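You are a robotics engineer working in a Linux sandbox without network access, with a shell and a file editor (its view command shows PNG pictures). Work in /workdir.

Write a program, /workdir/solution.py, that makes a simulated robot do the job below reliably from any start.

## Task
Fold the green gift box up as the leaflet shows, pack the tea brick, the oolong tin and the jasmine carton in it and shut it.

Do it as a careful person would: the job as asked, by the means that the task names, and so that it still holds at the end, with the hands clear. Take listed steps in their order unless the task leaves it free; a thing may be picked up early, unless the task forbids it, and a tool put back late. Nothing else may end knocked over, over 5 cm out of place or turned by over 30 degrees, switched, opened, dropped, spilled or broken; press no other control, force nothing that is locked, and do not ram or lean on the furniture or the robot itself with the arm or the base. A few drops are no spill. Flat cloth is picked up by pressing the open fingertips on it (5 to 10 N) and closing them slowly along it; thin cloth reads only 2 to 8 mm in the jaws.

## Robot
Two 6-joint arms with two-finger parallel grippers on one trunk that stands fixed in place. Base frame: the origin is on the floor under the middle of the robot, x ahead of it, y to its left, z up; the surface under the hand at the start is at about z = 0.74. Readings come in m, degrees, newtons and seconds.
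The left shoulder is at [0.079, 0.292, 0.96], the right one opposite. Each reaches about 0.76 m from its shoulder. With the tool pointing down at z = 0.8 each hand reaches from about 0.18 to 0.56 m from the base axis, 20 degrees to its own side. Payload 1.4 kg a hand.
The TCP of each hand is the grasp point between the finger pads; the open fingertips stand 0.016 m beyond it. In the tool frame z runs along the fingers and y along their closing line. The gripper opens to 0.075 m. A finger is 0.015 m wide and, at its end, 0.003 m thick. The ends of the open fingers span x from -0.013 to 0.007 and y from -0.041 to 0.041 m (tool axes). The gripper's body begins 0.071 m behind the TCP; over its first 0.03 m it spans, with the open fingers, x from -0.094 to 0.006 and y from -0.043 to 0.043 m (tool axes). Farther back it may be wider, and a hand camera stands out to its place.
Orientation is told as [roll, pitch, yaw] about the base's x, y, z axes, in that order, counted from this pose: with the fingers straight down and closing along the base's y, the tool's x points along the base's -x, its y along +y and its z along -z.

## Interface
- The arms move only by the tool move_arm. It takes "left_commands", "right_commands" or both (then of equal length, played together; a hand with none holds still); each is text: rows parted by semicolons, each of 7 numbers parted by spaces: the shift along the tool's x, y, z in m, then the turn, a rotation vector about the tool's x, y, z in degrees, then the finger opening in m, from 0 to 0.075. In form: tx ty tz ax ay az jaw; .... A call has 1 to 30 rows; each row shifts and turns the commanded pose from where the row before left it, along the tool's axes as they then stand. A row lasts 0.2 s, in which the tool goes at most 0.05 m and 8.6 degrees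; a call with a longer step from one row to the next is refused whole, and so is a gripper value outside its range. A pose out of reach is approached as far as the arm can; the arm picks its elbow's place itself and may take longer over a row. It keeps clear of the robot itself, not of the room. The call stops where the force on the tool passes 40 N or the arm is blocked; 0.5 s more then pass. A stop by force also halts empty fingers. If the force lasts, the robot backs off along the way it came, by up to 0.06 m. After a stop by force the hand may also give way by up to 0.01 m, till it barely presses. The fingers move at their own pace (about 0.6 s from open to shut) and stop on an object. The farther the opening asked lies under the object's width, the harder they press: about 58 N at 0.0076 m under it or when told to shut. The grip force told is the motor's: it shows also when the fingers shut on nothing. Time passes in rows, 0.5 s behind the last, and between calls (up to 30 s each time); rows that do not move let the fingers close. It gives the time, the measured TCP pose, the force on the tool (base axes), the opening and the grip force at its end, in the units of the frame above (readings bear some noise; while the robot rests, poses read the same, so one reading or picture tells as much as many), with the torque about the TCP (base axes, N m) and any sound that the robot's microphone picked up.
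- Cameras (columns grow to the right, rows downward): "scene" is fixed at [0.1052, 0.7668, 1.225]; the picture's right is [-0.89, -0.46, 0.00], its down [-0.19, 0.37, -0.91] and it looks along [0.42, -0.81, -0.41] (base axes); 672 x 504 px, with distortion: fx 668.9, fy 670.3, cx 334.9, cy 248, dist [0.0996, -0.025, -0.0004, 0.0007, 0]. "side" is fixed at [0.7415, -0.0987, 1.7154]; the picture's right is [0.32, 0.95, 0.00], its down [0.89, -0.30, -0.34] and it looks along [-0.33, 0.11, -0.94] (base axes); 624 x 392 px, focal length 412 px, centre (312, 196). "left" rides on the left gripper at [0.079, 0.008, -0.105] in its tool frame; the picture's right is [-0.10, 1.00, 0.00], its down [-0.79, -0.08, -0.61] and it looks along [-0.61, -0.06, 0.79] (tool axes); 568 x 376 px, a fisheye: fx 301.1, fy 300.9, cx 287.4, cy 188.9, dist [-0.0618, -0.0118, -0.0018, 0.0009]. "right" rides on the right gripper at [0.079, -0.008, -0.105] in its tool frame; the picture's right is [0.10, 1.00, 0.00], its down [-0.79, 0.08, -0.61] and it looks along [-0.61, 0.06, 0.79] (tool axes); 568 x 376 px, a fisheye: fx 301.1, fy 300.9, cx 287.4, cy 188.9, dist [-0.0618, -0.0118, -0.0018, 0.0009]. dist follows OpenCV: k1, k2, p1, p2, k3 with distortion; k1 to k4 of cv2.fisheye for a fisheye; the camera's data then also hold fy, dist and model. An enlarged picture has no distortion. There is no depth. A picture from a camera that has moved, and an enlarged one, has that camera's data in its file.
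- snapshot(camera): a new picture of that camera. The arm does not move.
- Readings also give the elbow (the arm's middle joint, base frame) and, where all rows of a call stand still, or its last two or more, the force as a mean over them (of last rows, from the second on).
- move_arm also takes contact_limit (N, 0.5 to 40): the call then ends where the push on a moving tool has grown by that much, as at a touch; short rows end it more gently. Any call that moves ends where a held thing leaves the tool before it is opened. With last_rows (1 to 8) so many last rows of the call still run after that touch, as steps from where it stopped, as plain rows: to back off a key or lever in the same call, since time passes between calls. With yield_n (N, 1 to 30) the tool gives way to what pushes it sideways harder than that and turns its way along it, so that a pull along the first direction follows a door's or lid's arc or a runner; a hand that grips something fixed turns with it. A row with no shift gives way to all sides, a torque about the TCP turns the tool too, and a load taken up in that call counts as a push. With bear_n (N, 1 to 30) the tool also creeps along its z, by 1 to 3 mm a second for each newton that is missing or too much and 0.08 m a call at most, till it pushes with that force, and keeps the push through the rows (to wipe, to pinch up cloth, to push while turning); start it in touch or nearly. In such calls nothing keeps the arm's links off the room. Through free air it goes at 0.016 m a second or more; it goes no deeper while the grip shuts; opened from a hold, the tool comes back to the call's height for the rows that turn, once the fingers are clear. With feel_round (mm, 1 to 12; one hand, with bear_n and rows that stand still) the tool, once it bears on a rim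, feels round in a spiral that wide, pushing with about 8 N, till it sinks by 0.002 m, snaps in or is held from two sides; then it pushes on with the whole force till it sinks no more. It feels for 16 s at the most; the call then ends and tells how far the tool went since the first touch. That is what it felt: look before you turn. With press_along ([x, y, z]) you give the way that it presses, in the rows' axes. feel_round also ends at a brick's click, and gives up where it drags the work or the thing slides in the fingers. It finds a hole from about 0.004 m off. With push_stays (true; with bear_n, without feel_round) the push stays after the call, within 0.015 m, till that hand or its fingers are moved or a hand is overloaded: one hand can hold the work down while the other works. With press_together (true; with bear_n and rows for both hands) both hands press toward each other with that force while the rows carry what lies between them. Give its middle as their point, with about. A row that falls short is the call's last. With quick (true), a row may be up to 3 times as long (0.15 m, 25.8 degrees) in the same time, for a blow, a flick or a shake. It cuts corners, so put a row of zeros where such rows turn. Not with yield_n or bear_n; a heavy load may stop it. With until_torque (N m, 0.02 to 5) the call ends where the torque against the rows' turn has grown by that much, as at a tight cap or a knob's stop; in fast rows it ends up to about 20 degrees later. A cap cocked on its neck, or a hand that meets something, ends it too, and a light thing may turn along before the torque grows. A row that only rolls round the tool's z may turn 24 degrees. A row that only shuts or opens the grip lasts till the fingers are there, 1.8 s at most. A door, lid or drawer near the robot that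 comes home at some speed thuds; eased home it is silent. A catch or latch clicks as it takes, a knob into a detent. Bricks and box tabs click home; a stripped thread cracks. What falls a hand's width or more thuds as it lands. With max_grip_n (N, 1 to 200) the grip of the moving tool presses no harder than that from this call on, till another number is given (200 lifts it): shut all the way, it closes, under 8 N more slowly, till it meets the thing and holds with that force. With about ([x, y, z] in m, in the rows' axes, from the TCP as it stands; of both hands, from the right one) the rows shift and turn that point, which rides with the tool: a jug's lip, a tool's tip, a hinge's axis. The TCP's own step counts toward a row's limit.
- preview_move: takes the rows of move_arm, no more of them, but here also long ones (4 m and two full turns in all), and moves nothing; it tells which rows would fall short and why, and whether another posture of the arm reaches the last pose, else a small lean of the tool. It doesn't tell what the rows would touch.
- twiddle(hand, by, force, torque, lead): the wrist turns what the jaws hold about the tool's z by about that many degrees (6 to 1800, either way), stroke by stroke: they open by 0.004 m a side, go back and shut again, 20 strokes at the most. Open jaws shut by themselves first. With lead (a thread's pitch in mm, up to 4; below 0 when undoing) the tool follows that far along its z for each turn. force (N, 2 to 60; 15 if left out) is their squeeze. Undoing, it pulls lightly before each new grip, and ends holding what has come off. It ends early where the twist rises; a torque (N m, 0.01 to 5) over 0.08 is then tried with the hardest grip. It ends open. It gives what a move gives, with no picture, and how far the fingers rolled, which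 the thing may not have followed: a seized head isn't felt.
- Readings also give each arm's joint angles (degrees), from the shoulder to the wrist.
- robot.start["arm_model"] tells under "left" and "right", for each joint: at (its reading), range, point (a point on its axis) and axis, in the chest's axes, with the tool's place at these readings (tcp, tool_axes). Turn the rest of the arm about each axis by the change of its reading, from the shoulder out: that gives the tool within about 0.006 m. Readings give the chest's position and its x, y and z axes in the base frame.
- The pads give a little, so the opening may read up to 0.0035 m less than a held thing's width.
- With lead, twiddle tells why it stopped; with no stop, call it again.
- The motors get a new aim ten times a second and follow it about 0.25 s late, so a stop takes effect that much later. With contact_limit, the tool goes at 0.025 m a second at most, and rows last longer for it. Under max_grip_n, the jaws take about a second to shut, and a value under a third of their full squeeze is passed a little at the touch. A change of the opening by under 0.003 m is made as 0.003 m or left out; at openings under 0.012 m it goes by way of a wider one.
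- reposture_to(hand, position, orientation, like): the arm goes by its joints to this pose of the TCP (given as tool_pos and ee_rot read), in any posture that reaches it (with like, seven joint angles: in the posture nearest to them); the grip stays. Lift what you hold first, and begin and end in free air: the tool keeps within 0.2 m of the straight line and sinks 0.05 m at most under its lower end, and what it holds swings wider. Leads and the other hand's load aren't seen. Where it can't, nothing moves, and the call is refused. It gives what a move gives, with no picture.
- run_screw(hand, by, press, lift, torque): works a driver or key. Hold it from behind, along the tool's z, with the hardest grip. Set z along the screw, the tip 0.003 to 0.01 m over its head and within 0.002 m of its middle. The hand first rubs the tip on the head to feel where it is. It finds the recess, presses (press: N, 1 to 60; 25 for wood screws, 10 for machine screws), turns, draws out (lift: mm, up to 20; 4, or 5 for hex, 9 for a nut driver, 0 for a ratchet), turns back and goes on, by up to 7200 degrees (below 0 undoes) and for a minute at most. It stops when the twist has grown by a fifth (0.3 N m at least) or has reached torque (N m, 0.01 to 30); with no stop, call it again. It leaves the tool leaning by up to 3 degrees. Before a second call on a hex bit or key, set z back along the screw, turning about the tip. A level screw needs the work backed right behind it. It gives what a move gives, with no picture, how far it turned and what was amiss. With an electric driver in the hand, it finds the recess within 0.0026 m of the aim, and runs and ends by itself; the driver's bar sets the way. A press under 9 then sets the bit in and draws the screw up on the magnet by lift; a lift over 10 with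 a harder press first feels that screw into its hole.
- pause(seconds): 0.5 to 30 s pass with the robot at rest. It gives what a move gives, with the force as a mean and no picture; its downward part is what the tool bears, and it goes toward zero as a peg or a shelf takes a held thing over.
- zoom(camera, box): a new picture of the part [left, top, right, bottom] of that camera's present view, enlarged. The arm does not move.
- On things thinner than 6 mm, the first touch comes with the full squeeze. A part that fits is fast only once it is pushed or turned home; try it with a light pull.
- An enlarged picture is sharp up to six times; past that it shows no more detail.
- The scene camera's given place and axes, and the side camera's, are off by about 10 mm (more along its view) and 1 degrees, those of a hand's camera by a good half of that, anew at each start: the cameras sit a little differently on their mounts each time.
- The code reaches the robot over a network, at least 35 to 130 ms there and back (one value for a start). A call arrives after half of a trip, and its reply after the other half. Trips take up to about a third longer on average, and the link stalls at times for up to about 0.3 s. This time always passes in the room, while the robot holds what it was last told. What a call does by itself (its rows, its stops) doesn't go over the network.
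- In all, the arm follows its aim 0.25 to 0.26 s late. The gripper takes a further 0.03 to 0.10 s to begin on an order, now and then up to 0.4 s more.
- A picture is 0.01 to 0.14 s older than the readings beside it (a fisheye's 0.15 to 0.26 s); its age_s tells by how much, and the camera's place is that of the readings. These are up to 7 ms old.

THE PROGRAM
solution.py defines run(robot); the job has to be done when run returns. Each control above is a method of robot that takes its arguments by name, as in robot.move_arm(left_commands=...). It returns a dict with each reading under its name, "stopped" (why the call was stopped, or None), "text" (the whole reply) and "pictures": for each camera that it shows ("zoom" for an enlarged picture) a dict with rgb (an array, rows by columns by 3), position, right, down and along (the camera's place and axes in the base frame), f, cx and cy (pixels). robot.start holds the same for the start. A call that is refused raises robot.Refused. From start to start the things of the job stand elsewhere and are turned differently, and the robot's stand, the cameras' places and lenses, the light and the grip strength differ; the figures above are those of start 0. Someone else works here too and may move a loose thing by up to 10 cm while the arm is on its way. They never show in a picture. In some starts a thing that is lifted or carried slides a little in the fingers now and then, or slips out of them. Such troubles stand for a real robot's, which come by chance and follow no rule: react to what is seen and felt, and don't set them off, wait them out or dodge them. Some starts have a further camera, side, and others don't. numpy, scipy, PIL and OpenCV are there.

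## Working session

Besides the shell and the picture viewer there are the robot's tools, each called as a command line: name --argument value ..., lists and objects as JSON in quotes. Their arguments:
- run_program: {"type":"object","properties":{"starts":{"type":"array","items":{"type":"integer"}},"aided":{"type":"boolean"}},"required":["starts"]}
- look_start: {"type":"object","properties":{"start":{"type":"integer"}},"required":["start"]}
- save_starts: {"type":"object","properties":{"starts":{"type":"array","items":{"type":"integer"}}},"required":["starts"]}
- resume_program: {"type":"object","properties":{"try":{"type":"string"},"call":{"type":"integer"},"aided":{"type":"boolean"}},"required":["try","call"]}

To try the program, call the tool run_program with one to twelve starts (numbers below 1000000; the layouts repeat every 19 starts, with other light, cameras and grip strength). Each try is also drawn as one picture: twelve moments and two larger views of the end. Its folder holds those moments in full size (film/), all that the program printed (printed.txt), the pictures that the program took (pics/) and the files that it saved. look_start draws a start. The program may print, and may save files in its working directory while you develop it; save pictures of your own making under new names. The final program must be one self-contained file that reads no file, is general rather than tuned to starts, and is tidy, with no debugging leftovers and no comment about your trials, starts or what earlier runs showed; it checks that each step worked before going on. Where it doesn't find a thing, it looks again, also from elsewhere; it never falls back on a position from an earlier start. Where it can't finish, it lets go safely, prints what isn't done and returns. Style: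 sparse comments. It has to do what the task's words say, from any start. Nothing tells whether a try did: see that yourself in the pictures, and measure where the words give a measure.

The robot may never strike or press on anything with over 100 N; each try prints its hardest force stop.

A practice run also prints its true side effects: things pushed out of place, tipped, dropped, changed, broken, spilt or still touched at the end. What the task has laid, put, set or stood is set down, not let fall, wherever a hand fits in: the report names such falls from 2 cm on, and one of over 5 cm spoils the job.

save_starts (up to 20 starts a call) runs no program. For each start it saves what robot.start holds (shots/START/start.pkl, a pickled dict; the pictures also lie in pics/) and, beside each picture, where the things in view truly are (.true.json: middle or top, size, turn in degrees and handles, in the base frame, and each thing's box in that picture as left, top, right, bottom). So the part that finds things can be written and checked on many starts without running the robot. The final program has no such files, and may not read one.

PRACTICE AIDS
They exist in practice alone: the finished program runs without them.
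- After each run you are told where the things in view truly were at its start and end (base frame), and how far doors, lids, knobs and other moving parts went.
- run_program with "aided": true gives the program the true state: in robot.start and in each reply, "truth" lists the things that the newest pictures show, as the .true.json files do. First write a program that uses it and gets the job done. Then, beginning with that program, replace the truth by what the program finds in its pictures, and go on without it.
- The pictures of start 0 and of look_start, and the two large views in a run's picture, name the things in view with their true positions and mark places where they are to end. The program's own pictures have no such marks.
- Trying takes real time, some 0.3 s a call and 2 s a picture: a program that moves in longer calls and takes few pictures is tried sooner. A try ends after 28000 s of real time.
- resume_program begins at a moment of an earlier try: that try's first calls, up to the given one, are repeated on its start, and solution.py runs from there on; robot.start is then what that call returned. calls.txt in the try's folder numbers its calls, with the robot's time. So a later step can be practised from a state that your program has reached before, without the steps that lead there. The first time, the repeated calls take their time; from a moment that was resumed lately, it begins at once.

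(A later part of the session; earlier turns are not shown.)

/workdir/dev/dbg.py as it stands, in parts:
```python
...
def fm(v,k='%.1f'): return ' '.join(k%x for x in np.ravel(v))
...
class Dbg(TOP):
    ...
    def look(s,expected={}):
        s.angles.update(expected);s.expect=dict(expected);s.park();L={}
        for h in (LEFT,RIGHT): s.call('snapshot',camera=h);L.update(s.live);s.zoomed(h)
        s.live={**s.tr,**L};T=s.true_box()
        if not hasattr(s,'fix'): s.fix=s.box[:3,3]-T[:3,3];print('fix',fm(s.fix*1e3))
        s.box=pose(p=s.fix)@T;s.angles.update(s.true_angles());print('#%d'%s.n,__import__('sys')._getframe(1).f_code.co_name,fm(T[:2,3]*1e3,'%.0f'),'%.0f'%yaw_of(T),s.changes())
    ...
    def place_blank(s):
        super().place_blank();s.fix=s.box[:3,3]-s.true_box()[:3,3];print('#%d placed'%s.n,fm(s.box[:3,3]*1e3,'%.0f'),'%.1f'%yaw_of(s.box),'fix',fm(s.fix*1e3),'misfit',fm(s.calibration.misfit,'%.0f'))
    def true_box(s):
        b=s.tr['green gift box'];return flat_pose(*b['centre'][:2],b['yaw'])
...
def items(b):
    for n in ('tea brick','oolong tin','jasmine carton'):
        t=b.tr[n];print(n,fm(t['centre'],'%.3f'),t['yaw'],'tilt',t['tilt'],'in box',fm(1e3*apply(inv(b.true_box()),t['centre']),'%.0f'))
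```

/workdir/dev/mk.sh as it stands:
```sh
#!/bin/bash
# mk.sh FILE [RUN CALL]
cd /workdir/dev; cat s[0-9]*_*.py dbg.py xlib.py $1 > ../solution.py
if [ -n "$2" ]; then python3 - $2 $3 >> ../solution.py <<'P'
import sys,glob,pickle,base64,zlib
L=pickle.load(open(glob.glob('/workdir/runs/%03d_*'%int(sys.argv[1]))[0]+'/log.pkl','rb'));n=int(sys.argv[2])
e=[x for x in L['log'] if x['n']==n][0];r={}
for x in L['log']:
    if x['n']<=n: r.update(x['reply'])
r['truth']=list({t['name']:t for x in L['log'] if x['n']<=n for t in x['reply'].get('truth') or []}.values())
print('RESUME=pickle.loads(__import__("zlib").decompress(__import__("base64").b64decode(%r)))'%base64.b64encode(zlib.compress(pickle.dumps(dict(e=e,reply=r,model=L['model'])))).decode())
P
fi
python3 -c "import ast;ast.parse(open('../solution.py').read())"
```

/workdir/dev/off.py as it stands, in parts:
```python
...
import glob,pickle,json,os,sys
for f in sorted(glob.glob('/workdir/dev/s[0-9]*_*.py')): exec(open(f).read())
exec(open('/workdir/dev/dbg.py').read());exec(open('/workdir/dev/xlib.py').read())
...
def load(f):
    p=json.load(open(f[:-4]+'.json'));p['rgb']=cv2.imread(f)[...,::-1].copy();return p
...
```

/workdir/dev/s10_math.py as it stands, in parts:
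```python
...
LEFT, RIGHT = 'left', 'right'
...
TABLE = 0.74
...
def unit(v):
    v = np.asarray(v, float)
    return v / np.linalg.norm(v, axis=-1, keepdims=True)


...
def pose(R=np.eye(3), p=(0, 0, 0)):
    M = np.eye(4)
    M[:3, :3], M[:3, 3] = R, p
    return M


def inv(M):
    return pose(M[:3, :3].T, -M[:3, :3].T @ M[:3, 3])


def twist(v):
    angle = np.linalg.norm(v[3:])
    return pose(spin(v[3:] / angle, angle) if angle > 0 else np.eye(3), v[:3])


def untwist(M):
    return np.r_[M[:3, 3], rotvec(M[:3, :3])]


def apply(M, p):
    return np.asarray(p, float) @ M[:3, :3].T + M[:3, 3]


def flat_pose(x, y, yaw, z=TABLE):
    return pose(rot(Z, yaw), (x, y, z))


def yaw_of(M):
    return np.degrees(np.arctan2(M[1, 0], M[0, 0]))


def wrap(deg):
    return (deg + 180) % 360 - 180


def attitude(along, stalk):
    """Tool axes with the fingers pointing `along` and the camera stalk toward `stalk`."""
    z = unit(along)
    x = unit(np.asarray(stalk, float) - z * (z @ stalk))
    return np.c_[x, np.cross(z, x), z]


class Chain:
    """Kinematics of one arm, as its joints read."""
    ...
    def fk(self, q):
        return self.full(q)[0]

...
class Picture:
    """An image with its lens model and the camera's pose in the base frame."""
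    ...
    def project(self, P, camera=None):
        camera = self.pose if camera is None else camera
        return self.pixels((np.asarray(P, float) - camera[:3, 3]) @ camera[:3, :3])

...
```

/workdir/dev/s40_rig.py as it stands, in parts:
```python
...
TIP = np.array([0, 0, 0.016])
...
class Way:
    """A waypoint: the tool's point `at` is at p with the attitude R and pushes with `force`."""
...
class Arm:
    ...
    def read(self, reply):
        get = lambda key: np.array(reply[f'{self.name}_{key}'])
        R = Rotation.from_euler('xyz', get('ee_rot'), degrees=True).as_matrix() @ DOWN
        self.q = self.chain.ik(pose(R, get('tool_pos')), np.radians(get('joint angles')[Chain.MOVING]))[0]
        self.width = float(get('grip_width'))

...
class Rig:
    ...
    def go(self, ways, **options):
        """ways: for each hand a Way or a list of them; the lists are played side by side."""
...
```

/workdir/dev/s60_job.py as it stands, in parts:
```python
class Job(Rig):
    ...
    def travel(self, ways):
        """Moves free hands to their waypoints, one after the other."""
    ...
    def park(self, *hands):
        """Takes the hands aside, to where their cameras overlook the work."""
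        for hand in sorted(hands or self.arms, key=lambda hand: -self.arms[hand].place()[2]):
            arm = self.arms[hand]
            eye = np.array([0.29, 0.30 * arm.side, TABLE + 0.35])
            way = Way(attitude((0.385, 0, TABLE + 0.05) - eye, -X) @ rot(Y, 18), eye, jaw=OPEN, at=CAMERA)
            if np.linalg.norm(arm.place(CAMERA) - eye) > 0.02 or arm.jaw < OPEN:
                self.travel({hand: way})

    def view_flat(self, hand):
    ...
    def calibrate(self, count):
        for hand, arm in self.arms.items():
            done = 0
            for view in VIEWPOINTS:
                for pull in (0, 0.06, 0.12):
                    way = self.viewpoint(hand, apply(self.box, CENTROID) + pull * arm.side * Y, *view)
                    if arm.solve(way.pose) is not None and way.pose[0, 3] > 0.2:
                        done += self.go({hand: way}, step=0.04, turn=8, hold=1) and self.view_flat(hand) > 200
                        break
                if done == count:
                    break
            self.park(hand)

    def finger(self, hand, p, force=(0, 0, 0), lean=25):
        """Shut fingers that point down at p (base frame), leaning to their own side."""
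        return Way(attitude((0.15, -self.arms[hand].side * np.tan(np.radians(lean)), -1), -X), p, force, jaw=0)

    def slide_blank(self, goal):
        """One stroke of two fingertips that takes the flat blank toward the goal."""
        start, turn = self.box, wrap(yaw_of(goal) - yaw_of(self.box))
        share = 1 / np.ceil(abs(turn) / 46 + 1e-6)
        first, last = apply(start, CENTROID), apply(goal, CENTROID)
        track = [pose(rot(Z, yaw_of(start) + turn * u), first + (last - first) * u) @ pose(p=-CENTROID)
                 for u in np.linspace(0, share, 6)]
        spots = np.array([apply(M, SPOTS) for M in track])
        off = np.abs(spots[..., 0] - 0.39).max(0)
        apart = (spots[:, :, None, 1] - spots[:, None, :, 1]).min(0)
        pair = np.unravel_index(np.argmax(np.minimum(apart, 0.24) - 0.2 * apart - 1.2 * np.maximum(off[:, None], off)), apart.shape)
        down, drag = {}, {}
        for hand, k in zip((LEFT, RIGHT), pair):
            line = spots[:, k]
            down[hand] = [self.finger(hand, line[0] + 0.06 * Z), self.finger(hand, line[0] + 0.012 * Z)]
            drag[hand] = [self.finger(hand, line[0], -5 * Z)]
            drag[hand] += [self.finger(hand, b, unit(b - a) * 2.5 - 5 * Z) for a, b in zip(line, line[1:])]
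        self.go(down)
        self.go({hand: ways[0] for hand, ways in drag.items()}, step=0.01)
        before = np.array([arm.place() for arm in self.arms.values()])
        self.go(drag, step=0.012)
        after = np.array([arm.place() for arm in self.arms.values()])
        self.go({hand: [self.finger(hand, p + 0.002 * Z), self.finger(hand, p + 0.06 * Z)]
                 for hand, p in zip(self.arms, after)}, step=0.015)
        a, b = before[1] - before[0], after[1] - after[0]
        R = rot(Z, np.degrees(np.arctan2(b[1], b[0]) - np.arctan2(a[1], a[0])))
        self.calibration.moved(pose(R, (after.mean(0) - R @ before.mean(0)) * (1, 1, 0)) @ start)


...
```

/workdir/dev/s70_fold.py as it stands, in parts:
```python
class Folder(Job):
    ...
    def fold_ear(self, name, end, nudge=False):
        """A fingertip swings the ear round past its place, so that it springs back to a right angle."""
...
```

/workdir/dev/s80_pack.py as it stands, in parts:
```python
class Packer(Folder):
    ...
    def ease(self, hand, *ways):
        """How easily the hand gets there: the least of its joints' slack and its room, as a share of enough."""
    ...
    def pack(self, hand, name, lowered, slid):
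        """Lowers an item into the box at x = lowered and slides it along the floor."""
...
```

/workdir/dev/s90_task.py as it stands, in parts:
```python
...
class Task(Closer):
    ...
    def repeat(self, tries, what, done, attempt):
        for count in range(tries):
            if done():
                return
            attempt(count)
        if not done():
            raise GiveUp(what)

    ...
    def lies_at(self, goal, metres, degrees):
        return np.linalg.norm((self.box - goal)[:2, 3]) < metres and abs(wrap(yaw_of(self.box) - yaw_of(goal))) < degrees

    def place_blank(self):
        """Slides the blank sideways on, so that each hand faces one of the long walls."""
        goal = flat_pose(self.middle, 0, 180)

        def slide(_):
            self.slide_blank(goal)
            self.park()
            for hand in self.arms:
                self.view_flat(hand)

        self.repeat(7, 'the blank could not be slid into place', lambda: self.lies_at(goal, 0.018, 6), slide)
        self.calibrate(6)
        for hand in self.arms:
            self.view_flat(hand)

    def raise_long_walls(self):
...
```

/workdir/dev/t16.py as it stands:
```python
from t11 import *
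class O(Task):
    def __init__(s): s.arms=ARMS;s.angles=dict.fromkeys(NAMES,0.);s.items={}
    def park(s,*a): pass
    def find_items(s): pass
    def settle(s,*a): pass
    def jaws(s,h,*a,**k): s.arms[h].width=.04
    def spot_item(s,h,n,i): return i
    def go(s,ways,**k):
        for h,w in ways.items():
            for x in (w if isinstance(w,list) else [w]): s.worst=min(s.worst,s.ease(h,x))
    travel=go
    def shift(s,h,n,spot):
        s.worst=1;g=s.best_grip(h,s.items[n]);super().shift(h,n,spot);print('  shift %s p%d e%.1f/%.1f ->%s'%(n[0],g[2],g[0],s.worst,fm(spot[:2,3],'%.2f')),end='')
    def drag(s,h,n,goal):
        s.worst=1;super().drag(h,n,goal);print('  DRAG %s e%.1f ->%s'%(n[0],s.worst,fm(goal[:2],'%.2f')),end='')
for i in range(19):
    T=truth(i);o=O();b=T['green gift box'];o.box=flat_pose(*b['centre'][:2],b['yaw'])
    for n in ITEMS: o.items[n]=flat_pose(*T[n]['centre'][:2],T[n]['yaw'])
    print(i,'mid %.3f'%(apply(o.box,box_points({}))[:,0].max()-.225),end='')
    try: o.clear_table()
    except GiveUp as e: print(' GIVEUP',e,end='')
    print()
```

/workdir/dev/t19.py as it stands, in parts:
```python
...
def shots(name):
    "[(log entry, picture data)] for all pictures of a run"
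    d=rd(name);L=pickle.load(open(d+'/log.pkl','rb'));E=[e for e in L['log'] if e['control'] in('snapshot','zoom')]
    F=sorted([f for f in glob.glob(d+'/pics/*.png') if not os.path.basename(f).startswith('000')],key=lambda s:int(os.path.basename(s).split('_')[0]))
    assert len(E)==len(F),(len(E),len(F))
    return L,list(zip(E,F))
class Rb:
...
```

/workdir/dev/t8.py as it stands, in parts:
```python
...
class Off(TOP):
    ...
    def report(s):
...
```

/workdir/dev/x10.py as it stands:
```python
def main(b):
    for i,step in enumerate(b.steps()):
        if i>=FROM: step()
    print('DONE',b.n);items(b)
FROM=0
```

View /workdir/view/a.png

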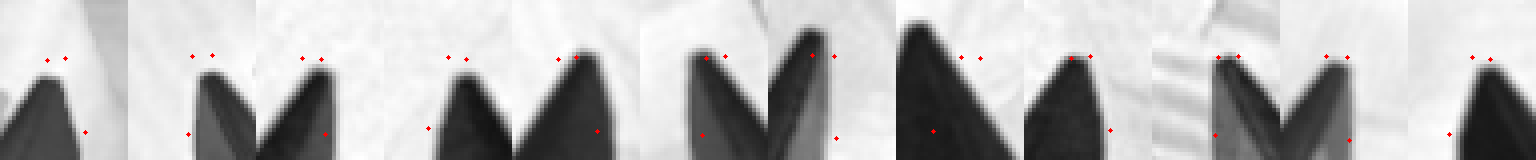

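```bash
cd /workdir/dev; cat > s50_cal.py <<'P'
def finger_outline(side, rows=slice(None)):
    """Corners of an open finger, in tool axes."""
    section = [(5.5, 14, 2.4), (-6, 14, 2.4), (6, -10, 6.5), (-38, -10, 6.5), (7, -55, 22), (-94, -55, 22), (-94, -39, 20)]
    return np.array([(x, side * (37.5 + y), z) for x, z, thick in section[rows] for y in (0, thick)]) / 1000


def find_fingertips(pictures, mount):
    """(point in tool axes, pixel) of each open fingertip that stands out in all the pictures."""
    brightest = np.log(np.max([cv2.blur(p.rgb.sum(2, dtype=np.float32), (2, 2)) for p in pictures], 0) + 40)
    found = []
    for side in (-1, 1):
        corners = finger_outline(side, slice(4))
        uv = pictures[0].project(corners, mount)
        u, v = uv[0].astype(int)
        shape = np.ones((112, 112), np.float32)
        cv2.fillConvexPoly(shape, cv2.convexHull(np.round((uv - (u - 14, v - 10)) * 4 - 0.5).astype(np.int32)), 0)
        shape = cv2.resize(shape, (28, 28), interpolation=cv2.INTER_AREA)
        score = cv2.matchTemplate(brightest[v - 45:v + 53, u - 49:u + 49], shape, cv2.TM_CCOEFF_NORMED)
        _, best, _, at = cv2.minMaxLoc(cv2.resize(score, None, fx=5, fy=5, interpolation=cv2.INTER_CUBIC))
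        if best > 0.85:
            found.append((corners[0], uv[0] + (np.array(at) - 2) / 5 - 35.5))
    return found


class Calibration:
    """Joint offsets, camera mounts and the blank's poses, from the hand cameras' views of the flat blank."""
    SPREAD = np.r_[[0.05] * 6, 0.006, 0.006, 0.012, [0.008] * 3]

    def __init__(self, rig):
        self.rig, self.views, self.places, self.guesses = rig, [], [], []
        self.pictures, self.tips = {hand: [] for hand in rig.arms}, {}

    def moved(self, guess):
        self.places.append(np.r_[guess[:2, 3], np.radians(yaw_of(guess))])
        self.guesses.append(self.places[-1])
        self.rig.box = guess

    def add(self, hand, picture, camera, info):
        arm = self.rig.arms[hand]
        spread = np.linalg.inv(info + np.eye(6)) * 4 + np.diag([0.0006] * 3 + [0.002] * 3) ** 2
        whiten = np.linalg.cholesky(np.linalg.inv(spread)).T
        mount = inv(arm.chain.fk(arm.q)) @ picture.pose
        self.views.append((arm, arm.q, mount, camera, whiten, len(self.places) - 1))
        self.pictures[hand].append(picture)
        self.tips[arm] = picture, mount, find_fingertips(self.pictures[hand], mount)
        self.solve()

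    def solve(self):
        left, right = self.rig.arms[LEFT], self.rig.arms[RIGHT]

        def residuals(x):
            out, own = [], {left: x[:12], right: x[12:24]}
            for arm, q, mount, camera, whiten, place in self.views:
                bx, by, yaw = x[25 + 3 * place:28 + 3 * place]
                seen = flat_pose(bx, by, np.degrees(yaw), x[24]) @ camera
                out.append(whiten @ untwist(inv(seen) @ arm.chain.fk(q + own[arm][:6]) @ mount @ twist(own[arm][6:])))
            for arm, (picture, mount, tips) in self.tips.items():
                out += [np.r_[(picture.project(p, mount @ twist(own[arm][6:])) - uv) / (0.5, 1), np.zeros(4)] for p, uv in tips]
            return np.concatenate(out)

        x = np.r_[left.offset, left.mount, right.offset, right.mount, self.rig.box[2, 3], np.ravel(self.places)]
        prior = np.r_[np.zeros(24), TABLE, np.ravel(self.guesses)]
        firm = np.r_[self.SPREAD, self.SPREAD, 0.0005, [0.05, 0.05, 0.1] * len(self.places)] ** -2
        for _ in range(2):
            r = residuals(x)
            J = np.array([residuals(x + d) - r for d in np.eye(len(x)) * 1e-6]).T / 1e-6
            weight = np.ones(len(r))
            for _ in range(8):
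                step = -np.linalg.solve(J.T @ (J * weight[:, None]) + np.diag(firm), J.T @ (weight * r) + firm * (x - prior))
                self.misfit = ((r + J @ step).reshape(-1, 6) ** 2).mean(1)
                weight = np.repeat(1 / (1 + self.misfit / 4), 6)
            x = x + step
        left.offset, left.mount, right.offset, right.mount = x[:24].reshape(4, 6)
        self.places = list(x[25:].reshape(-1, 3))
        bx, by, yaw = self.places[-1]
        self.rig.box = flat_pose(bx, by, np.degrees(yaw), x[24])


P
cat > t20.py <<'P'
from t19 import *
FT=find_fingertips
def recal(name,use,look=True,upto=999):
    global find_fingertips
    L,S=shots(name);j=Job(Rb(L));last=None
    import off;off.find_fingertips=FT if use else lambda *a:[]
    for e,f in S:
        h=e['args']['camera']
        if h not in ARMS or e['n']>upto or e['control']!='snapshot': continue
        a=j.arms[h];a.q=e['arms'][h]['q'];p=Picture(load(f));fin=e['arms'][h]
        if 22<e['n']<58 and name.startswith('071') or (not look and a.q[3]>1.4): continue
        B=e['box'] if e['box'][2,3] else L['log'][6]['box']
        if last is None or np.linalg.norm((B-j.box)[:2,3])>.012 or abs(wrap(yaw_of(B)-yaw_of(j.box)))>8: j.calibration.moved(B);last=1
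        j.shoot=lambda c:(p,a.pose@inv(a.chain.fk(a.q))@p.pose@twist(a.mount));j.view_flat(h)
    o=''
    for h,a in j.arms.items():
        if a not in j.calibration.tips: continue
        p,m,_=j.calibration.tips[a];T=FT(j.calibration.pictures[h],m);o+=' | '+h[0]+' '+fm(np.degrees(a.offset))+' m '+fm(a.mount[:3]*1e3,'%.0f')+' tips '+fm([p.project(x,m@twist(a.mount))-uv for x,uv in T])
    print(name,use,look,o,'box',fm(j.box[:3,3]*1e3),'mis %.1f'%np.mean(j.calibration.misfit));return j
if __name__=='__main__':
  for u in (0,1):
    recal('018',u);recal('018',u,upto=18)
    recal('071_start0',u,0,22);recal('071_start0',u,1,22);recal('071_start0',u,1,74)
P
python3 t20.py
```

```text
018 0 True  | l 0.8 0.6 0.1 -1.5 0.3 -0.9 m -2 2 -2 tips 2.9 -1.5 0.9 -1.0 | r -0.5 0.1 0.5 0.5 1.3 -0.2 m 2 -4 -7 tips -4.1 -1.9 -1.9 -3.1 box 385.6 -9.8 739.7 mis 0.9
018 0 True  | l 0.4 -1.5 2.6 -1.5 0.2 -1.2 m -2 -0 6 tips 0.2 3.0 7.1 2.5 | r -0.0 -0.8 0.5 0.8 1.3 0.2 m 0 -6 -4 tips -2.3 0.9 2.3 -0.7 box 412.4 -171.3 739.9 mis 0.4
071_start0 0 0  | l -1.3 0.7 -0.6 1.4 -1.1 0.6 m -2 3 -12 tips -1.4 -1.0 0.3 -0.2 | r 1.2 0.6 -1.0 0.9 4.3 -1.5 m -8 -9 1 tips -0.9 0.9 2.6 3.3 box 401.4 1.5 739.9 mis 0.5
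071_start0 0 1  | l -1.5 -0.2 0.4 1.1 -1.4 0.4 m -2 2 -9 tips -0.4 -1.3 4.8 -0.9 | r 1.0 -0.6 -0.0 0.7 4.0 -1.8 m -8 -9 4 tips -1.1 2.4 6.6 5.5 box 399.3 1.7 739.7 mis 1.3
071_start0 0 1  | l -1.7 -0.7 1.2 0.8 -1.5 0.3 m -3 2 -8 tips 0.8 -1.4 7.0 -1.1 | r 1.0 -1.0 0.3 0.8 3.9 -1.8 m -8 -10 6 tips -0.5 2.7 8.4 5.6 box 396.9 -3.8 739.7 mis 1.6
018 1 True  | l 0.8 0.4 0.3 -1.4 0.3 -0.6 m -1 1 -1 tips 0.6 -0.2 -0.1 -0.5 | r -0.5 0.2 0.4 0.5 1.3 0.8 m -1 -5 -7 tips -1.4 -1.9 0.2 -1.0 box 385.7 -9.7 739.4 mis 0.8
018 1 True  | l 0.9 1.0 -1.0 -0.3 0.5 -0.8 m -1 1 -0 tips -0.0 -0.1 0.0 -0.1 | r -0.2 -0.7 1.1 0.2 1.3 0.6 m -0 -6 -7 tips -0.5 -0.3 0.5 -1.2 box 410.3 -174.0 740.0 mis 0.2
071_start0 1 0  | l -1.1 2.2 -3.2 2.4 -1.1 0.8 m -2 3 -13 tips -0.1 -0.4 0.2 -0.0 | r 0.5 1.2 -1.4 0.7 4.2 -2.0 m -8 -8 -2 tips -0.3 -1.0 0.1 1.0 box 404.5 -2.9 740.0 mis 0.3
071_start0 1 1  | l -1.1 1.0 -1.1 1.5 -1.3 1.2 m -1 2 -13 tips -0.3 -0.0 0.8 -0.4 | r 1.0 0.7 -0.6 0.2 4.2 -1.6 m -7 -8 -2 tips -0.7 -1.0 0.5 1.4 box 400.6 -0.4 740.0 mis 1.6
071_start0 1 1  | l -1.2 -0.1 0.6 0.9 -1.6 1.5 m -0 2 -12 tips -0.5 0.4 1.7 -0.8 | r 1.6 -0.1 0.2 -0.0 4.2 -1.3 m -7 -8 -1 tips -0.9 -0.5 0.7 1.6 box 395.8 -4.4 740.1 mis 2.0
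```

```bash
cd /workdir/dev; cat > ed.py <<'P'
def sub(f,a,b,n=1):
    import glob
    f=glob.glob('/workdir/dev/'+f+'*.py')[0];s=open(f).read();assert s.count(a)>=1,(f,a);open(f,'w').write(s.replace(a,b,n))
def between(f,a,b,new):
    "replace from the start of a up to (not including) b"
    import glob
    f=glob.glob('/workdir/dev/'+f+'*.py')[0];s=open(f).read();i=s.index(a);j=s.index(b,i+1) if b else len(s);open(f,'w').write(s[:i]+new+s[j:])
P
python3 - <<'P'
from ed import *
sub('s60','eye = np.array([0.29, 0.30 * arm.side, TABLE + 0.35])','eye = np.array([0.25, 0.27 * arm.side, TABLE + 0.345])')
between('s60','        down, drag = {}, {}','        after = np.array','''        lines = {hand: spots[:, k] for hand, k in zip(self.arms, pair)}
        self.go({hand: [self.finger(hand, line[0] + lift * Z) for lift in (0.06, 0.012)] for hand, line in lines.items()})
        self.go({hand: self.finger(hand, line[0], -5 * Z) for hand, line in lines.items()}, step=0.01)
        before = np.array([arm.place() for arm in self.arms.values()])
        for line, touch in zip(lines.values(), before):
            line += touch - line[0]
        pull = {hand: unit(line[-1] - line[-2]) * 2.5 - 5 * Z for hand, line in lines.items()}
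        self.go({hand: [self.finger(hand, b, unit(b - a) * 2.5 - 5 * Z) for a, b in zip(line, line[1:])]
                 for hand, line in lines.items()}, step=0.012)
        for _ in range(3 * (share == 1)):
            lag = {hand: (line[-1] - self.arms[hand].place()) * (1, 1, 0) for hand, line in lines.items()}
            if np.abs(list(lag.values())).max() > 0.005:
                pull = {hand: pull[hand] + np.clip(lag[hand] * 150, -2, 2) for hand in lines}
                self.go({hand: self.finger(hand, line[-1], pull[hand]) for hand, line in lines.items()}, step=0.008)
''')
sub('s60','''        for hand, arm in self.arms.items():
            done = 0
''','''        for hand, arm in self.arms.items():
            self.view_flat(hand)
            done = 0
''')
sub('s90','''        self.calibrate(6)
        for hand in self.arms:
            self.view_flat(hand)
''','''        self.calibrate(7)
        self.look()
''')
sub('s90','self.lies_at(goal, 0.018, 6)','self.lies_at(goal, 0.02, 8)')
sub('dbg','''        super().place_blank();s.fix=s.box[:3,3]-s.true_box()[:3,3];print(''','''        super().place_blank();print(''')
P
./mk.sh x10.py
```

```text
(no output)
```

run_program --starts '[2,16]' --aided true

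```text
start 2: the program ran to its end; ended at 518 s after 334 calls; force stops 0; side effects: gift box is still touched; picture: runs/072_start2/film.png
truly, at the start (base frame, m): green gift box middle [0.314, 0.013, 0.741], turned -115.0 degrees; tea brick middle [0.266, 0.402, 0.75], turned 121.0 degrees; green gift box inside top [0.318, 0.011, 0.743], turned -115.0 degrees; oolong tin middle [0.302, 0.262, 0.751], turned 94.0 degrees; jasmine carton middle [0.434, -0.25, 0.751], turned -177.0 degrees; green gift box right outer wall middle [0.262, -0.098, 0.741], turned to -0.0 degrees (shut 90.0, open 0.0); green gift box right front ear middle [0.192, -0.055, 0.741], turned to -0.0 degrees (shut 90.0, open 0.0); green gift box right wall top middle [0.248, -0.127, 0.741], turned to 0.0 degrees (shut 90.0, open 0.0); green gift box left front ear middle [0.289, 0.15, 0.741], turned to -0.0 degrees (shut 90.0, open 0.0); green gift box front wall middle [0.239, 0.048, 0.741], turned to 0.0 degrees (shut 90.0, open 0.0); green gift box left inner wall middle [0.394, 0.182, 0.741], turned to 0.0 degrees (shut 90.0, open 0.0); green gift box right back ear middle [0.339, -0.125, 0.741], turned to 0.0 degrees (shut 90.0, open 0.0); green gift box left wall top middle [0.38, 0.153, 0.741], turned to 0.0 degrees (shut 90.0, open 0.0); green gift box right inner wall middle [0.234, -0.156, 0.741], turned to 0.0 degrees (shut 90.0, open 0.0); green gift box back wall middle [0.389, -0.023, 0.741], turned to -0.0 degrees (shut 90.0, open 0.0); green gift box left outer wall middle [0.367, 0.124, 0.741], turned to -0.0 degrees (shut 90.0, open 0.0)
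truly, at the end (base frame, m): green gift box middle [0.376, -0.004, 0.741], turned -89.0 degrees; tea brick middle [0.377, 0.405, 0.75], turned 90.0 degrees; green gift box inside top [0.38, -0.004, 0.743], turned -89.0 degrees; oolong tin middle [0.491, 0.402, 0.751], turned 90.0 degrees; jasmine carton middle [0.419, -0.454, 0.751], turned -91.0 degrees; green gift box left lid wing middle [0.455, 0.101, 0.849], turned to 0.4 degrees (shut 90.0, open 0.0); green gift box front wall middle [0.318, -0.004, 0.77], turned to 81.7 degrees (shut 90.0, open 0.0); green gift box right front ear middle [0.343, -0.095, 0.772], turned to 87.0 degrees (shut 90.0, open 0.0); green gift box back wall middle [0.437, -0.003, 0.77], turned to 76.9 degrees (shut 90.0, open 0.0); green gift box right back ear middle [0.415, -0.094, 0.774], turned to 87.6 degrees (shut 90.0, open 0.0); green gift box right outer wall middle [0.378, -0.126, 0.742], turned to 0.1 degrees (shut 90.0, open 0.0); green gift box left back ear middle [0.412, 0.088, 0.774], turned to 88.0 degrees (shut 90.0, open 0.0); green gift box left wall top middle [0.374, 0.151, 0.742], turned to 0.1 degrees (shut 90.0, open 0.0); green gift box left outer wall middle [0.375, 0.119, 0.742], turned to 0.5 degrees (shut 90.0, open 0.0); green gift box lid middle [0.456, -0.003, 0.849], turned to -1.0 degrees (shut 90.0, open 0.0); green gift box right wall top middle [0.378, -0.158, 0.742], turned to -0.1 degrees (shut 90.0, open 0.0)
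truly, parts that move: green gift box right outer wall turns from 90 (shut) to 0 (open) degrees: -0 at the start, -0 to 0.4 on the way, 0.1 at the end; green gift box right front ear turns from 90 (shut) to 0 (open) degrees: -0 at the start, -71.9 to 147.1 on the way, 87 at the end; green gift box right wall top turns from 90 (shut) to 0 (open) degrees: 0 at the start, -0.1 to 0 on the way, -0.1 at the end; green gift box left front ear turns from 90 (shut) to 0 (open) degrees: -0 at the start, -71.9 to 0.1 on the way, -39.6 at the end; green gift box front wall turns from 90 (shut) to 0 (open) degrees: 0 at the start, 0 to 160.7 on the way, 81.7 at the end; green gift box left inner wall turns from 90 (shut) to 0 (open) degrees: 0 at the start, 0 to 0 on the way, -0 at the end; green gift box right back ear turns from 90 (shut) to 0 (open) degrees: 0 at the start, -51.3 to 148 on the way, 87.6 at the end; green gift box left wall top turns from 90 (shut) to 0 (open) degrees: 0 at the start, 0 to 0.2 on the way, 0.1 at the end
#23 items 0.266 0.402 121 | 0.302 0.262 94 | 0.434 -0.250 -177
#35 items 0.377 0.405 90 | 0.302 0.262 94 | 0.434 -0.250 -177
#47 items 0.377 0.405 90 | 0.491 0.402 90 | 0.434 -0.250 -177
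#59 items 0.377 0.405 90 | 0.491 0.402 90 | 0.419 -0.454 -91
fix 1.8 4.4 -0.3
#127 place_blank 347 -6 -177 
#127 placed 349 -2 740 -177.0 fix 1.8 4.4 -0.3 misfit 2 1 1 0 2 1 2 3 1 2 1 2 1 1 1 1 1 1 1 1 1 2 1 1 1 0 1 1 0 1 1 1 0 0
#142 back 347 -9 -177 tuck=5
#157 back 348 -8 -177 
#172 back 348 -3 -178 tuck=8
#192 back 350 -2 -177 back=60
#218 back 350 -3 -177 back=91 Lbe=-26 Rbe=-26
#233 front 350 -1 -177 front=5
#248 front 350 -5 -177 front=12 back=76 Lbe=-24 Rbe=-24
#263 front 350 -7 -177 front=21
#287 front 346 -7 -177 front=95 Lfe=-40 Rfe=-40 Lbe=-20 Rbe=-20
#299 turn 376 -4 -89 front=91
#323 fold 376 -4 -89 front=82 Rfe=87 Rbe=88
GIVEUP the left hand cannot reach a pose that it needs [('main', 1433), ('<lambda>', 1325), ('fold_ears', 1271), ('repeat', 1162), ('fold', 1267), ('fold_ear', 880), ('travel', 622)]

start 16: the program ran to its end; ended at 124 s after 83 calls; force stops 1, the hardest at 40 N; side effects: none; picture: runs/072_start16/film.png
truly, at the start (base frame, m): green gift box middle [0.438, 0.034, 0.741], turned -65.0 degrees; tea brick middle [0.368, 0.323, 0.75], turned -80.0 degrees; green gift box inside top [0.441, 0.036, 0.743], turned -65.0 degrees; oolong tin middle [0.623, 0.285, 0.751], turned -4.0 degrees; jasmine carton middle [0.481, -0.369, 0.751], turned 85.0 degrees; green gift box right front ear middle [0.411, -0.103, 0.741], turned to -0.0 degrees (shut 90.0, open 0.0); green gift box left inner wall middle [0.36, 0.204, 0.741], turned to 0.0 degrees (shut 90.0, open 0.0); green gift box left wall top middle [0.373, 0.175, 0.741], turned to 0.0 degrees (shut 90.0, open 0.0); green gift box front wall middle [0.363, 0.0, 0.741], turned to 0.0 degrees (shut 90.0, open 0.0); green gift box left outer wall middle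 [0.386, 0.146, 0.741], turned to -0.0 degrees (shut 90.0, open 0.0); green gift box left front ear middle [0.316, 0.103, 0.741], turned to -0.0 degrees (shut 90.0, open 0.0); green gift box left back ear middle [0.464, 0.172, 0.741], turned to 0.0 degrees (shut 90.0, open 0.0); green gift box right outer wall middle [0.489, -0.077, 0.741], turned to -0.0 degrees (shut 90.0, open 0.0); green gift box right wall top middle [0.503, -0.106, 0.741], turned to 0.0 degrees (shut 90.0, open 0.0); green gift box right inner wall middle [0.516, -0.135, 0.741], turned to 0.0 degrees (shut 90.0, open 0.0); green gift box left lid wing middle [0.544, 0.197, 0.741], turned to 0.0 degrees (shut 90.0, open 0.0)
truly, at the end (base frame, m): green gift box middle [0.438, 0.034, 0.741], turned -65.0 degrees; tea brick middle [0.365, 0.411, 0.75], turned -90.0 degrees; green gift box inside top [0.441, 0.036, 0.743], turned -65.0 degrees; oolong tin middle [0.602, 0.286, 0.76], turned 173.0 degrees; jasmine carton middle [0.495, -0.437, 0.751], turned 91.0 degrees; green gift box left inner wall middle [0.36, 0.204, 0.741], turned to 0.0 degrees (shut 90.0, open 0.0); green gift box left wall top middle [0.373, 0.175, 0.741], turned to 0.0 degrees (shut 90.0, open 0.0); green gift box left outer wall middle [0.386, 0.146, 0.741], turned to -0.0 degrees (shut 90.0, open 0.0); green gift box left front ear middle [0.316, 0.103, 0.741], turned to -0.0 degrees (shut 90.0, open 0.0); green gift box right front ear middle [0.411, -0.103, 0.741], turned to -0.0 degrees (shut 90.0, open 0.0); green gift box left back ear middle [0.464, 0.172, 0.741], turned to 0.0 degrees (shut 90.0, open 0.0); green gift box right wall top middle [0.503, -0.106, 0.741], turned to 0.0 degrees (shut 90.0, open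 0.0); green gift box right inner wall middle [0.516, -0.135, 0.741], turned to 0.0 degrees (shut 90.0, open 0.0); green gift box right outer wall middle [0.489, -0.077, 0.741], turned to -0.0 degrees (shut 90.0, open 0.0); green gift box front wall middle [0.363, 0.0, 0.741], turned to 0.0 degrees (shut 90.0, open 0.0); green gift box left lid wing middle [0.544, 0.197, 0.741], turned to 0.0 degrees (shut 90.0, open 0.0)
truly, parts that move: green gift box right front ear turns from 90 (shut) to 0 (open) degrees: -0 at the start, -0 to -0 on the way, -0 at the end; green gift box left inner wall turns from 90 (shut) to 0 (open) degrees: 0 at the start, 0 to 0 on the way, 0 at the end; green gift box left wall top turns from 90 (shut) to 0 (open) degrees: 0 at the start, 0 to 0 on the way, 0 at the end; green gift box front wall turns from 90 (shut) to 0 (open) degrees: 0 at the start, 0 to 0 on the way, 0 at the end; green gift box left outer wall turns from 90 (shut) to 0 (open) degrees: -0 at the start, -0 to -0 on the way, -0 at the end; green gift box left front ear turns from 90 (shut) to 0 (open) degrees: -0 at the start, -0 to -0 on the way, -0 at the end; green gift box left back ear turns from 90 (shut) to 0 (open) degrees: 0 at the start, 0 to 0 on the way, 0 at the end; green gift box right outer wall turns from 90 (shut) to 0 (open) degrees: -0 at the start, -0 to -0 on the way, -0 at the end
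#23 items 0.368 0.323 -80 | 0.623 0.285 -4 | 0.481 -0.369 85
#35 items 0.368 0.323 -80 | 0.623 0.285 -4 | 0.495 -0.437 91
#47 items 0.365 0.411 -90 | 0.623 0.285 -4 | 0.495 -0.437 91
TEXT #51 ['stopped in row 10 (left hand): the force on the tool passed its limit at 40 N (the readings are from after the stop); the commanded pose is now the measured one']
#55 items 0.365 0.411 -90 | 0.591 0.287 176 | 0.495 -0.437 91
#62 items 0.365 0.411 -90 | 0.595 0.287 174 | 0.495 -0.437 91
#69 items 0.365 0.411 -90 | 0.598 0.286 -2 | 0.495 -0.437 91
#76 items 0.365 0.411 -90 | 0.600 0.286 175 | 0.495 -0.437 91
#83 items 0.365 0.411 -90 | 0.602 0.286 173 | 0.495 -0.437 91
GIVEUP the oolong tin could not be set aside [('main', 1433), ('clear_table', 1210), ('repeat', 1164)]
```

```bash
cd /workdir/dev; cat > tr.sh <<'P'
#!/bin/bash
# tr.sh RUNNAME [from to]; angles are shown only when they change
d=$(ls -d /workdir/runs/$1* | sort | tail -1); python3 - $d/trace.txt ${2:-0} ${3:-99999} <<'Q'
import sys,re
last={};box=''
for l in open(sys.argv[1]):
    if '|' not in l: continue
    a,b=l.rstrip().split('|');n=int(a.split()[0][1:]);ch=[]
    for k,v in re.findall(r'(\w+)=(-?\d+)',b):
        if abs(last.get(k,0)-int(v))>1: ch.append(k+'='+v);last[k]=int(v)
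    m=re.search(r'BOX.*? t\d+',b);bx=m.group(0) if m and m.group(0)!=box else '';box=m.group(0) if m else box
    if int(sys.argv[2])<=n<=int(sys.argv[3]) and (' park' not in a or ch or bx): print(re.sub(r'fold_|_wall','',a).replace('-0 ','0 ')+'|',bx,*ch)
Q
P
python3 - <<'P'
from t19 import *
L,S=shots('072_start16')
for e in L['log'][46:58]:
    a=e['arms'][LEFT];ch=Chain(L['model'][LEFT],np.array([0,0,.96]));M=ch.fk(a['q']+a['offset']);G=ch.fk(a['goal']+a['offset']);t=e['extra']['tr']['oolong tin']
    print(e['n'],e['control'],fm(apply(M,TIP),'%.3f'),'goal',fm(apply(G,TIP),'%.3f'),'z',fm(M[:3,2],'%.2f'),'x',fm(M[:3,0],'%.2f'),fm(np.degrees(a['q']),'%.0f'),e['reply']['left_contact_force'],t['centre'],t['tilt'])
P
ls ../runs/072_start16/film | head -20
```

```text
00_0s.png
01_9s.png
02_22s.png
03_35s.png
04_47s.png
05_57s.png
06_67s.png
07_79s.png
08_90s.png
09_102s.png
10_115s.png
11_124s.pngTraceback (most recent call last):
  File "<stdin>", line 5, in <module>
KeyError: 'left_contact_force'
```

```bash
cd /workdir/dev; python3 - <<'P'
from t19 import *
L,S=shots('072_start16')
for e in L['log'][46:58]:
    a=e['arms'][LEFT];ch=Chain(L['model'][LEFT],np.array([0,0,.96]));M=ch.fk(a['q']+a['offset']);G=ch.fk(a['goal']+a['offset']);t=e['extra']['tr']['oolong tin']
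    print(e['n'],e['control'],fm(apply(M,TIP),'%.3f'),'goal',fm(apply(G,TIP),'%.3f'),'z',fm(M[:3,2],'%.2f'),'x',fm(M[:3,0],'%.2f'),fm(np.degrees(a['q']),'%.0f'),e['reply'].get('left_contact_force'),t['centre'],t['tilt'])
P
```

```text
47 snapshot 0.330 0.190 0.994 goal 0.330 0.189 0.996 z 0.01 -0.67 -0.74 x -1.00 -0.01 -0.00 -3 10 98 76 48 -1 None [0.623, 0.285, 0.751] 0
48 move_arm 0.620 0.286 0.807 goal 0.623 0.285 0.811 z 0.34 -0.01 -0.94 x -0.94 0.02 -0.34 0 67 37 59 89 1 [-14.3, 0.5, -0.3] [0.623, 0.285, 0.751] 0
49 move_arm 0.623 0.285 0.773 goal 0.623 0.285 0.769 z 0.35 -0.01 -0.94 x -0.94 0.02 -0.35 0 68 43 51 89 1 [-15.4, 0.9, 1.5] [0.623, 0.285, 0.751] 0
50 move_arm 0.622 0.287 0.767 goal 0.621 0.285 0.765 z 0.34 -0.01 -0.94 x -0.94 0.02 -0.34 0 69 41 52 89 1 [-16.8, 0.1, 0.4] [0.623, 0.285, 0.751] 0
51 move_arm 0.575 0.290 0.741 goal 0.553 0.290 0.811 z 0.27 -0.01 -0.96 x -0.96 0.02 -0.27 -0 61 63 42 90 1 [-4.4, -0.6, 0.0] [0.596, 0.287, 0.762] 76
52 move_arm 0.333 0.190 0.994 goal 0.330 0.189 0.996 z 0.02 -0.67 -0.74 x -1.00 -0.01 -0.02 -4 9 98 75 47 -1 [6.9, -0.5, 2.5] [0.591, 0.287, 0.76] 90
53 move_arm 0.328 0.190 0.997 goal 0.330 0.189 0.996 z 0.01 -0.68 -0.74 x -1.00 -0.00 -0.00 -4 9 98 77 47 -2 [-5.8, -2.8, -4.2] [0.591, 0.287, 0.76] 90
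54 snapshot 0.328 0.190 0.997 goal 0.330 0.189 0.996 z 0.01 -0.68 -0.74 x -1.00 -0.00 -0.00 -4 9 98 77 47 -2 None [0.591, 0.287, 0.76] 90
55 snapshot 0.328 0.190 0.997 goal 0.330 0.189 0.996 z 0.01 -0.68 -0.74 x -1.00 -0.00 -0.00 -4 9 98 77 47 -2 None [0.591, 0.287, 0.76] 90
56 move_arm 0.584 0.288 0.812 goal 0.591 0.287 0.811 z 0.33 -0.02 -0.94 x -0.94 0.02 -0.33 -0 54 61 48 89 1 [-3.4, 0.4, 1.5] [0.591, 0.287, 0.76] 90
57 move_arm 0.593 0.285 0.778 goal 0.591 0.287 0.769 z 0.36 -0.02 -0.93 x -0.93 0.03 -0.36 0 57 64 41 89 1 [11.4, 0.5, 3.4] [0.595, 0.287, 0.76] 90
58 move_arm 0.593 0.287 0.777 goal 0.591 0.289 0.764 z 0.36 -0.01 -0.93 x -0.93 0.02 -0.36 0 57 64 41 89 1 [-0.4, -0.1, 7.1] [0.595, 0.287, 0.76] 90
```

```bash
cd /workdir/dev; python3 - <<'P'
from ed import *
between('s80','    def drag(','    def pack(','''    def drag(self, hand, name, goal):
        """Rakes an item that no grip fits along the table with the flat side of both fingers."""
        item = self.items[name]
        start, toward = item[:3, 3], unit(goal - item[:3, 3])
        behind = -toward * (np.abs(toward @ item[:3, :2]) @ (0.02, 0.035) + 0.008)

        def ways(pitch):
            R, lean = attitude(-toward * np.tan(np.radians(pitch)) - Z, toward), -toward * np.tan(np.radians(pitch)) * 0.012
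            track = [(start - 0.012 * toward, 0.05), (start - 0.012 * toward, 0)] + [(p, 0) for p in np.linspace(start, goal, 4)]
            return [Way(R, p + behind + lean + (0.011 + lift) * Z, jaw=0.035) for p, lift in track + [(goal - 0.01 * toward, 0.05)]]

        path = max(map(ways, (10, 0, 20, 30, 40, 48)), key=lambda path: min(self.ease(hand, *path), 0.7))
        self.travel({hand: path[0]})
        self.go({hand: path[1:]}, step=0.015)
        self.items[name] = pose(item[:3, :3], goal)

''')
P
python3 t16.py | grep DRAG; ./tr.sh 072_start2 263 334 | cut -c1-170
cat > t21.py <<'P'
from t8 import *
for x in (.37,.39):
  for r in (-40,-25):
    ang={'front':82,'back':77}
    for s in (-1,1): ang['front ear',s]=r;ang['back ear',s]=-25
    o=Off(flat_pose(x,0,-90),ang);o.fold_ear(('front ear',1),155);o.report()
P
python3 t21.py
```

```text
5 mid 0.494  shift t p15 e1.0/1.0 ->0.39 0.41  shift j p15 e1.0/1.0 ->0.43 -0.46  DRAG o e1.0 ->0.54 0.35  shift o p15 e1.0/1.0 ->0.51 0.41
16 mid 0.481  shift j p15 e1.0/1.0 ->0.49 -0.46  shift t p15 e1.0/1.0 ->0.37 0.41  DRAG o e1.0 ->0.55 0.29  shift o p15 e1.0/1.0 ->0.51 0.41
18 mid 0.525  shift j p15 e1.0/1.0 ->0.41 -0.46  shift o p15 e1.0/1.0 ->0.49 0.41  DRAG t e-1.0 ->0.61 0.09  shift t p40 e1.0/1.0 ->0.39 0.41
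#264 front:812 l -13 -95 16 f -1 1 -1 g26 r -15 66 6 f 0 -1 0 g0 | 
#265 front:814 l -16 -93 18 f -1 1 -1 g26 r -17 65 7 f 0 0 0 g0 | 
#266 front:815 l -17 -89 26 f 0 0 -4 g2 | BOX 3 -0 -0 y-1 t0 front=37
#267 front:816 l -17 -31 38 f 0 0 -11 g2 | BOX 2 1 2 y-2 t2 back=63 front=120
#268 front:818 r -13 56 1 f 0 -1 -5 g0 | 
#269 front:819 l -13 -31 38 f 0 2 0 g30 | BOX 4 3 2 y0 t1 back=70 front=101 Lbe=-20 Rbe=-20
#270 front:820 l -12 -22 37 f 0 3 -3 g30 |  front=113
#271 front:820 l -11 -21 36 f 0 3 -2 g30 |  front=115
#272 front:820 l -11 -16 34 f 0 4 -3 g30 |  front=124
#273 front:820 l -11 -11 32 f 0 4 -4 g30 |  front=135
#274 front:820 l -11 -10 31 f -1 5 -8 g30 |  front=137 Lfe=-2 Rfe=-2
#275 front:820 l -11 -9 30 f -1 6 -11 g30 |  back=73 front=140 Lfe=-6 Rfe=-6
#276 front:820 l -11 -8 29 f -1 7 -15 g30 |  front=143 Lfe=-17 Rfe=-17
#277 front:820 l -10 -8 27 f -1 8 -18 g30 |  front=146 Lfe=-26 Rfe=-26
#278 front:820 l -10 -8 25 f -1 8 -22 g30 |  back=75 front=149 Lfe=-34 Rfe=-34
#280 front:822 l -13 -54 97 f 1 0 2 g30 | BOX 4 -0 -0 y0 t0 front=95 Lfe=-40 Rfe=-40
#281 front:823 r -13 176 97 f 1 3 2 g0 | 
#288 turn_box:841 r 41 -51 107 f 0 0 -1 g35 | 
#289 turn_box:842 r 40 -52 46 f 0 0 -1 g35 | 
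#290 turn_box:843 r 40 -51 41 f 0 0 0 g35 | 
#291 turn_box:844 r 41 -51 41 f 0 0 0 g3 | BOX -1 5 1 y0 t0 front=90
#292 turn_box:847 r 28 36 41 f 0 0 1 g2 | BOX -26 -2 1 y87 t0
#293 turn_box:849 r 39 -51 41 f 0 0 1 g36 | BOX -0 6 -0 y1 t0
#294 turn_box:850 r 40 -51 130 f 0 0 2 g36 | 
#300 hold_base:860 l -90 1 108 f 0 0 -1 g30 | 
#301 hold_base:861 l -21 -1 14 f 0 0 -1 g30 | 
#302 hold_base:862 l -21 1 14 f 0 0 -1 g30 | 
#303 hold_base:863 l -23 -1 5 f 1 0 -4 g54 | 
#304 hold_base:864 l -27 -5 1 f 1 0 -20 g54 | 
#305 ear:880 r 110 130 89 f 0 0 0 g0 | 
#306 ear:881 r 115 101 27 f 1 0 1 g0 | 
#307 ear:882 r 59 36 27 f 0 1 1 g0 |  back=79 Rbe=145
#308 ear:883 r 57 39 31 f 1 0 1 g0 |  Rbe=148
#310 ear:885 r 127 51 104 f 2 -1 2 g0 |  Rbe=88
#311 ear:880 r 90 -110 90 f 3 0 2 g0 | 
#312 ear:881 r 99 -99 31 f 2 0 2 g0 | 
#313 ear:882 r 58 -28 31 f 0 -1 0 g0 |  front=84 Rfe=144
#314 ear:883 r 57 -31 32 f 0 -1 0 g0 |  front=82 Rfe=147
#316 ear:885 r 126 -27 108 f 2 0 2 g0 |  Rfe=87
#317 fold:1268 l -88 2 104 f 0 0 1 g30 | 
#324 hold_base:860 r 87 0 109 f 0 0 -2 g30 | 
#325 hold_base:861 r 19 -1 16 f 0 0 -1 g30 | 
#326 hold_base:862 r 20 1 13 f 0 0 -1 g30 | 
#327 hold_base:863 r 22 -2 5 f -1 0 -4 g54 | 
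#328 hold_base:864 r 25 -3 3 f -1 0 -21 g54 | 
#329 ear:880 l -112 128 90 f 1 0 0 g0 | 
#330 ear:881 l -115 104 31 f 0 0 0 g0 | 
#331 ear:882 l -60 35 26 f 0 1 0 g0 |  Lbe=146
#332 ear:883 l -58 38 31 f 1 1 0 g0 |  back=77 Lbe=148
#334 ear:885 l -129 49 104 f -1 -1 1 g0 |  Lbe=88
fold_ear:161 r UNREACH
fold_ear:162 r  mar J6:1 trunk 66 z 22/35 gap 9000 
fold_ear:163 r  mar J6:5 trunk 78 z 22/35 gap 9000 Rfe:-1
fold_ear:166 r  mar J6:23 trunk 133 z 22/35 gap 9000 
fold_ear:161 r  mar J6:1 trunk 43 z 81/95 gap 9000 
fold_ear:162 r  mar J6:6 trunk 71 z 22/35 gap 9000 
fold_ear:163 r  mar J6:8 trunk 84 z 22/35 gap 9000 Rfe:-1
fold_ear:166 r  mar J6:23 trunk 133 z 22/35 gap 9000 
fold_ear:161 r UNREACH
fold_ear:162 r  mar J6:3 trunk 86 z 22/35 gap 9000 
fold_ear:163 r  mar J6:7 trunk 98 z 22/35 gap 9000 Rfe:-1
fold_ear:166 r  mar J6:24 trunk 129 z 22/35 gap 9000 
fold_ear:161 r  mar J6:3 trunk 63 z 81/95 gap 9000 
fold_ear:162 r  mar J6:7 trunk 91 z 22/35 gap 9000 
fold_ear:163 r  mar J6:10 trunk 104 z 22/35 gap 9000 Rfe:-1
fold_ear:166 r  mar J6:24 trunk 129 z 22/35 gap 9000 
```

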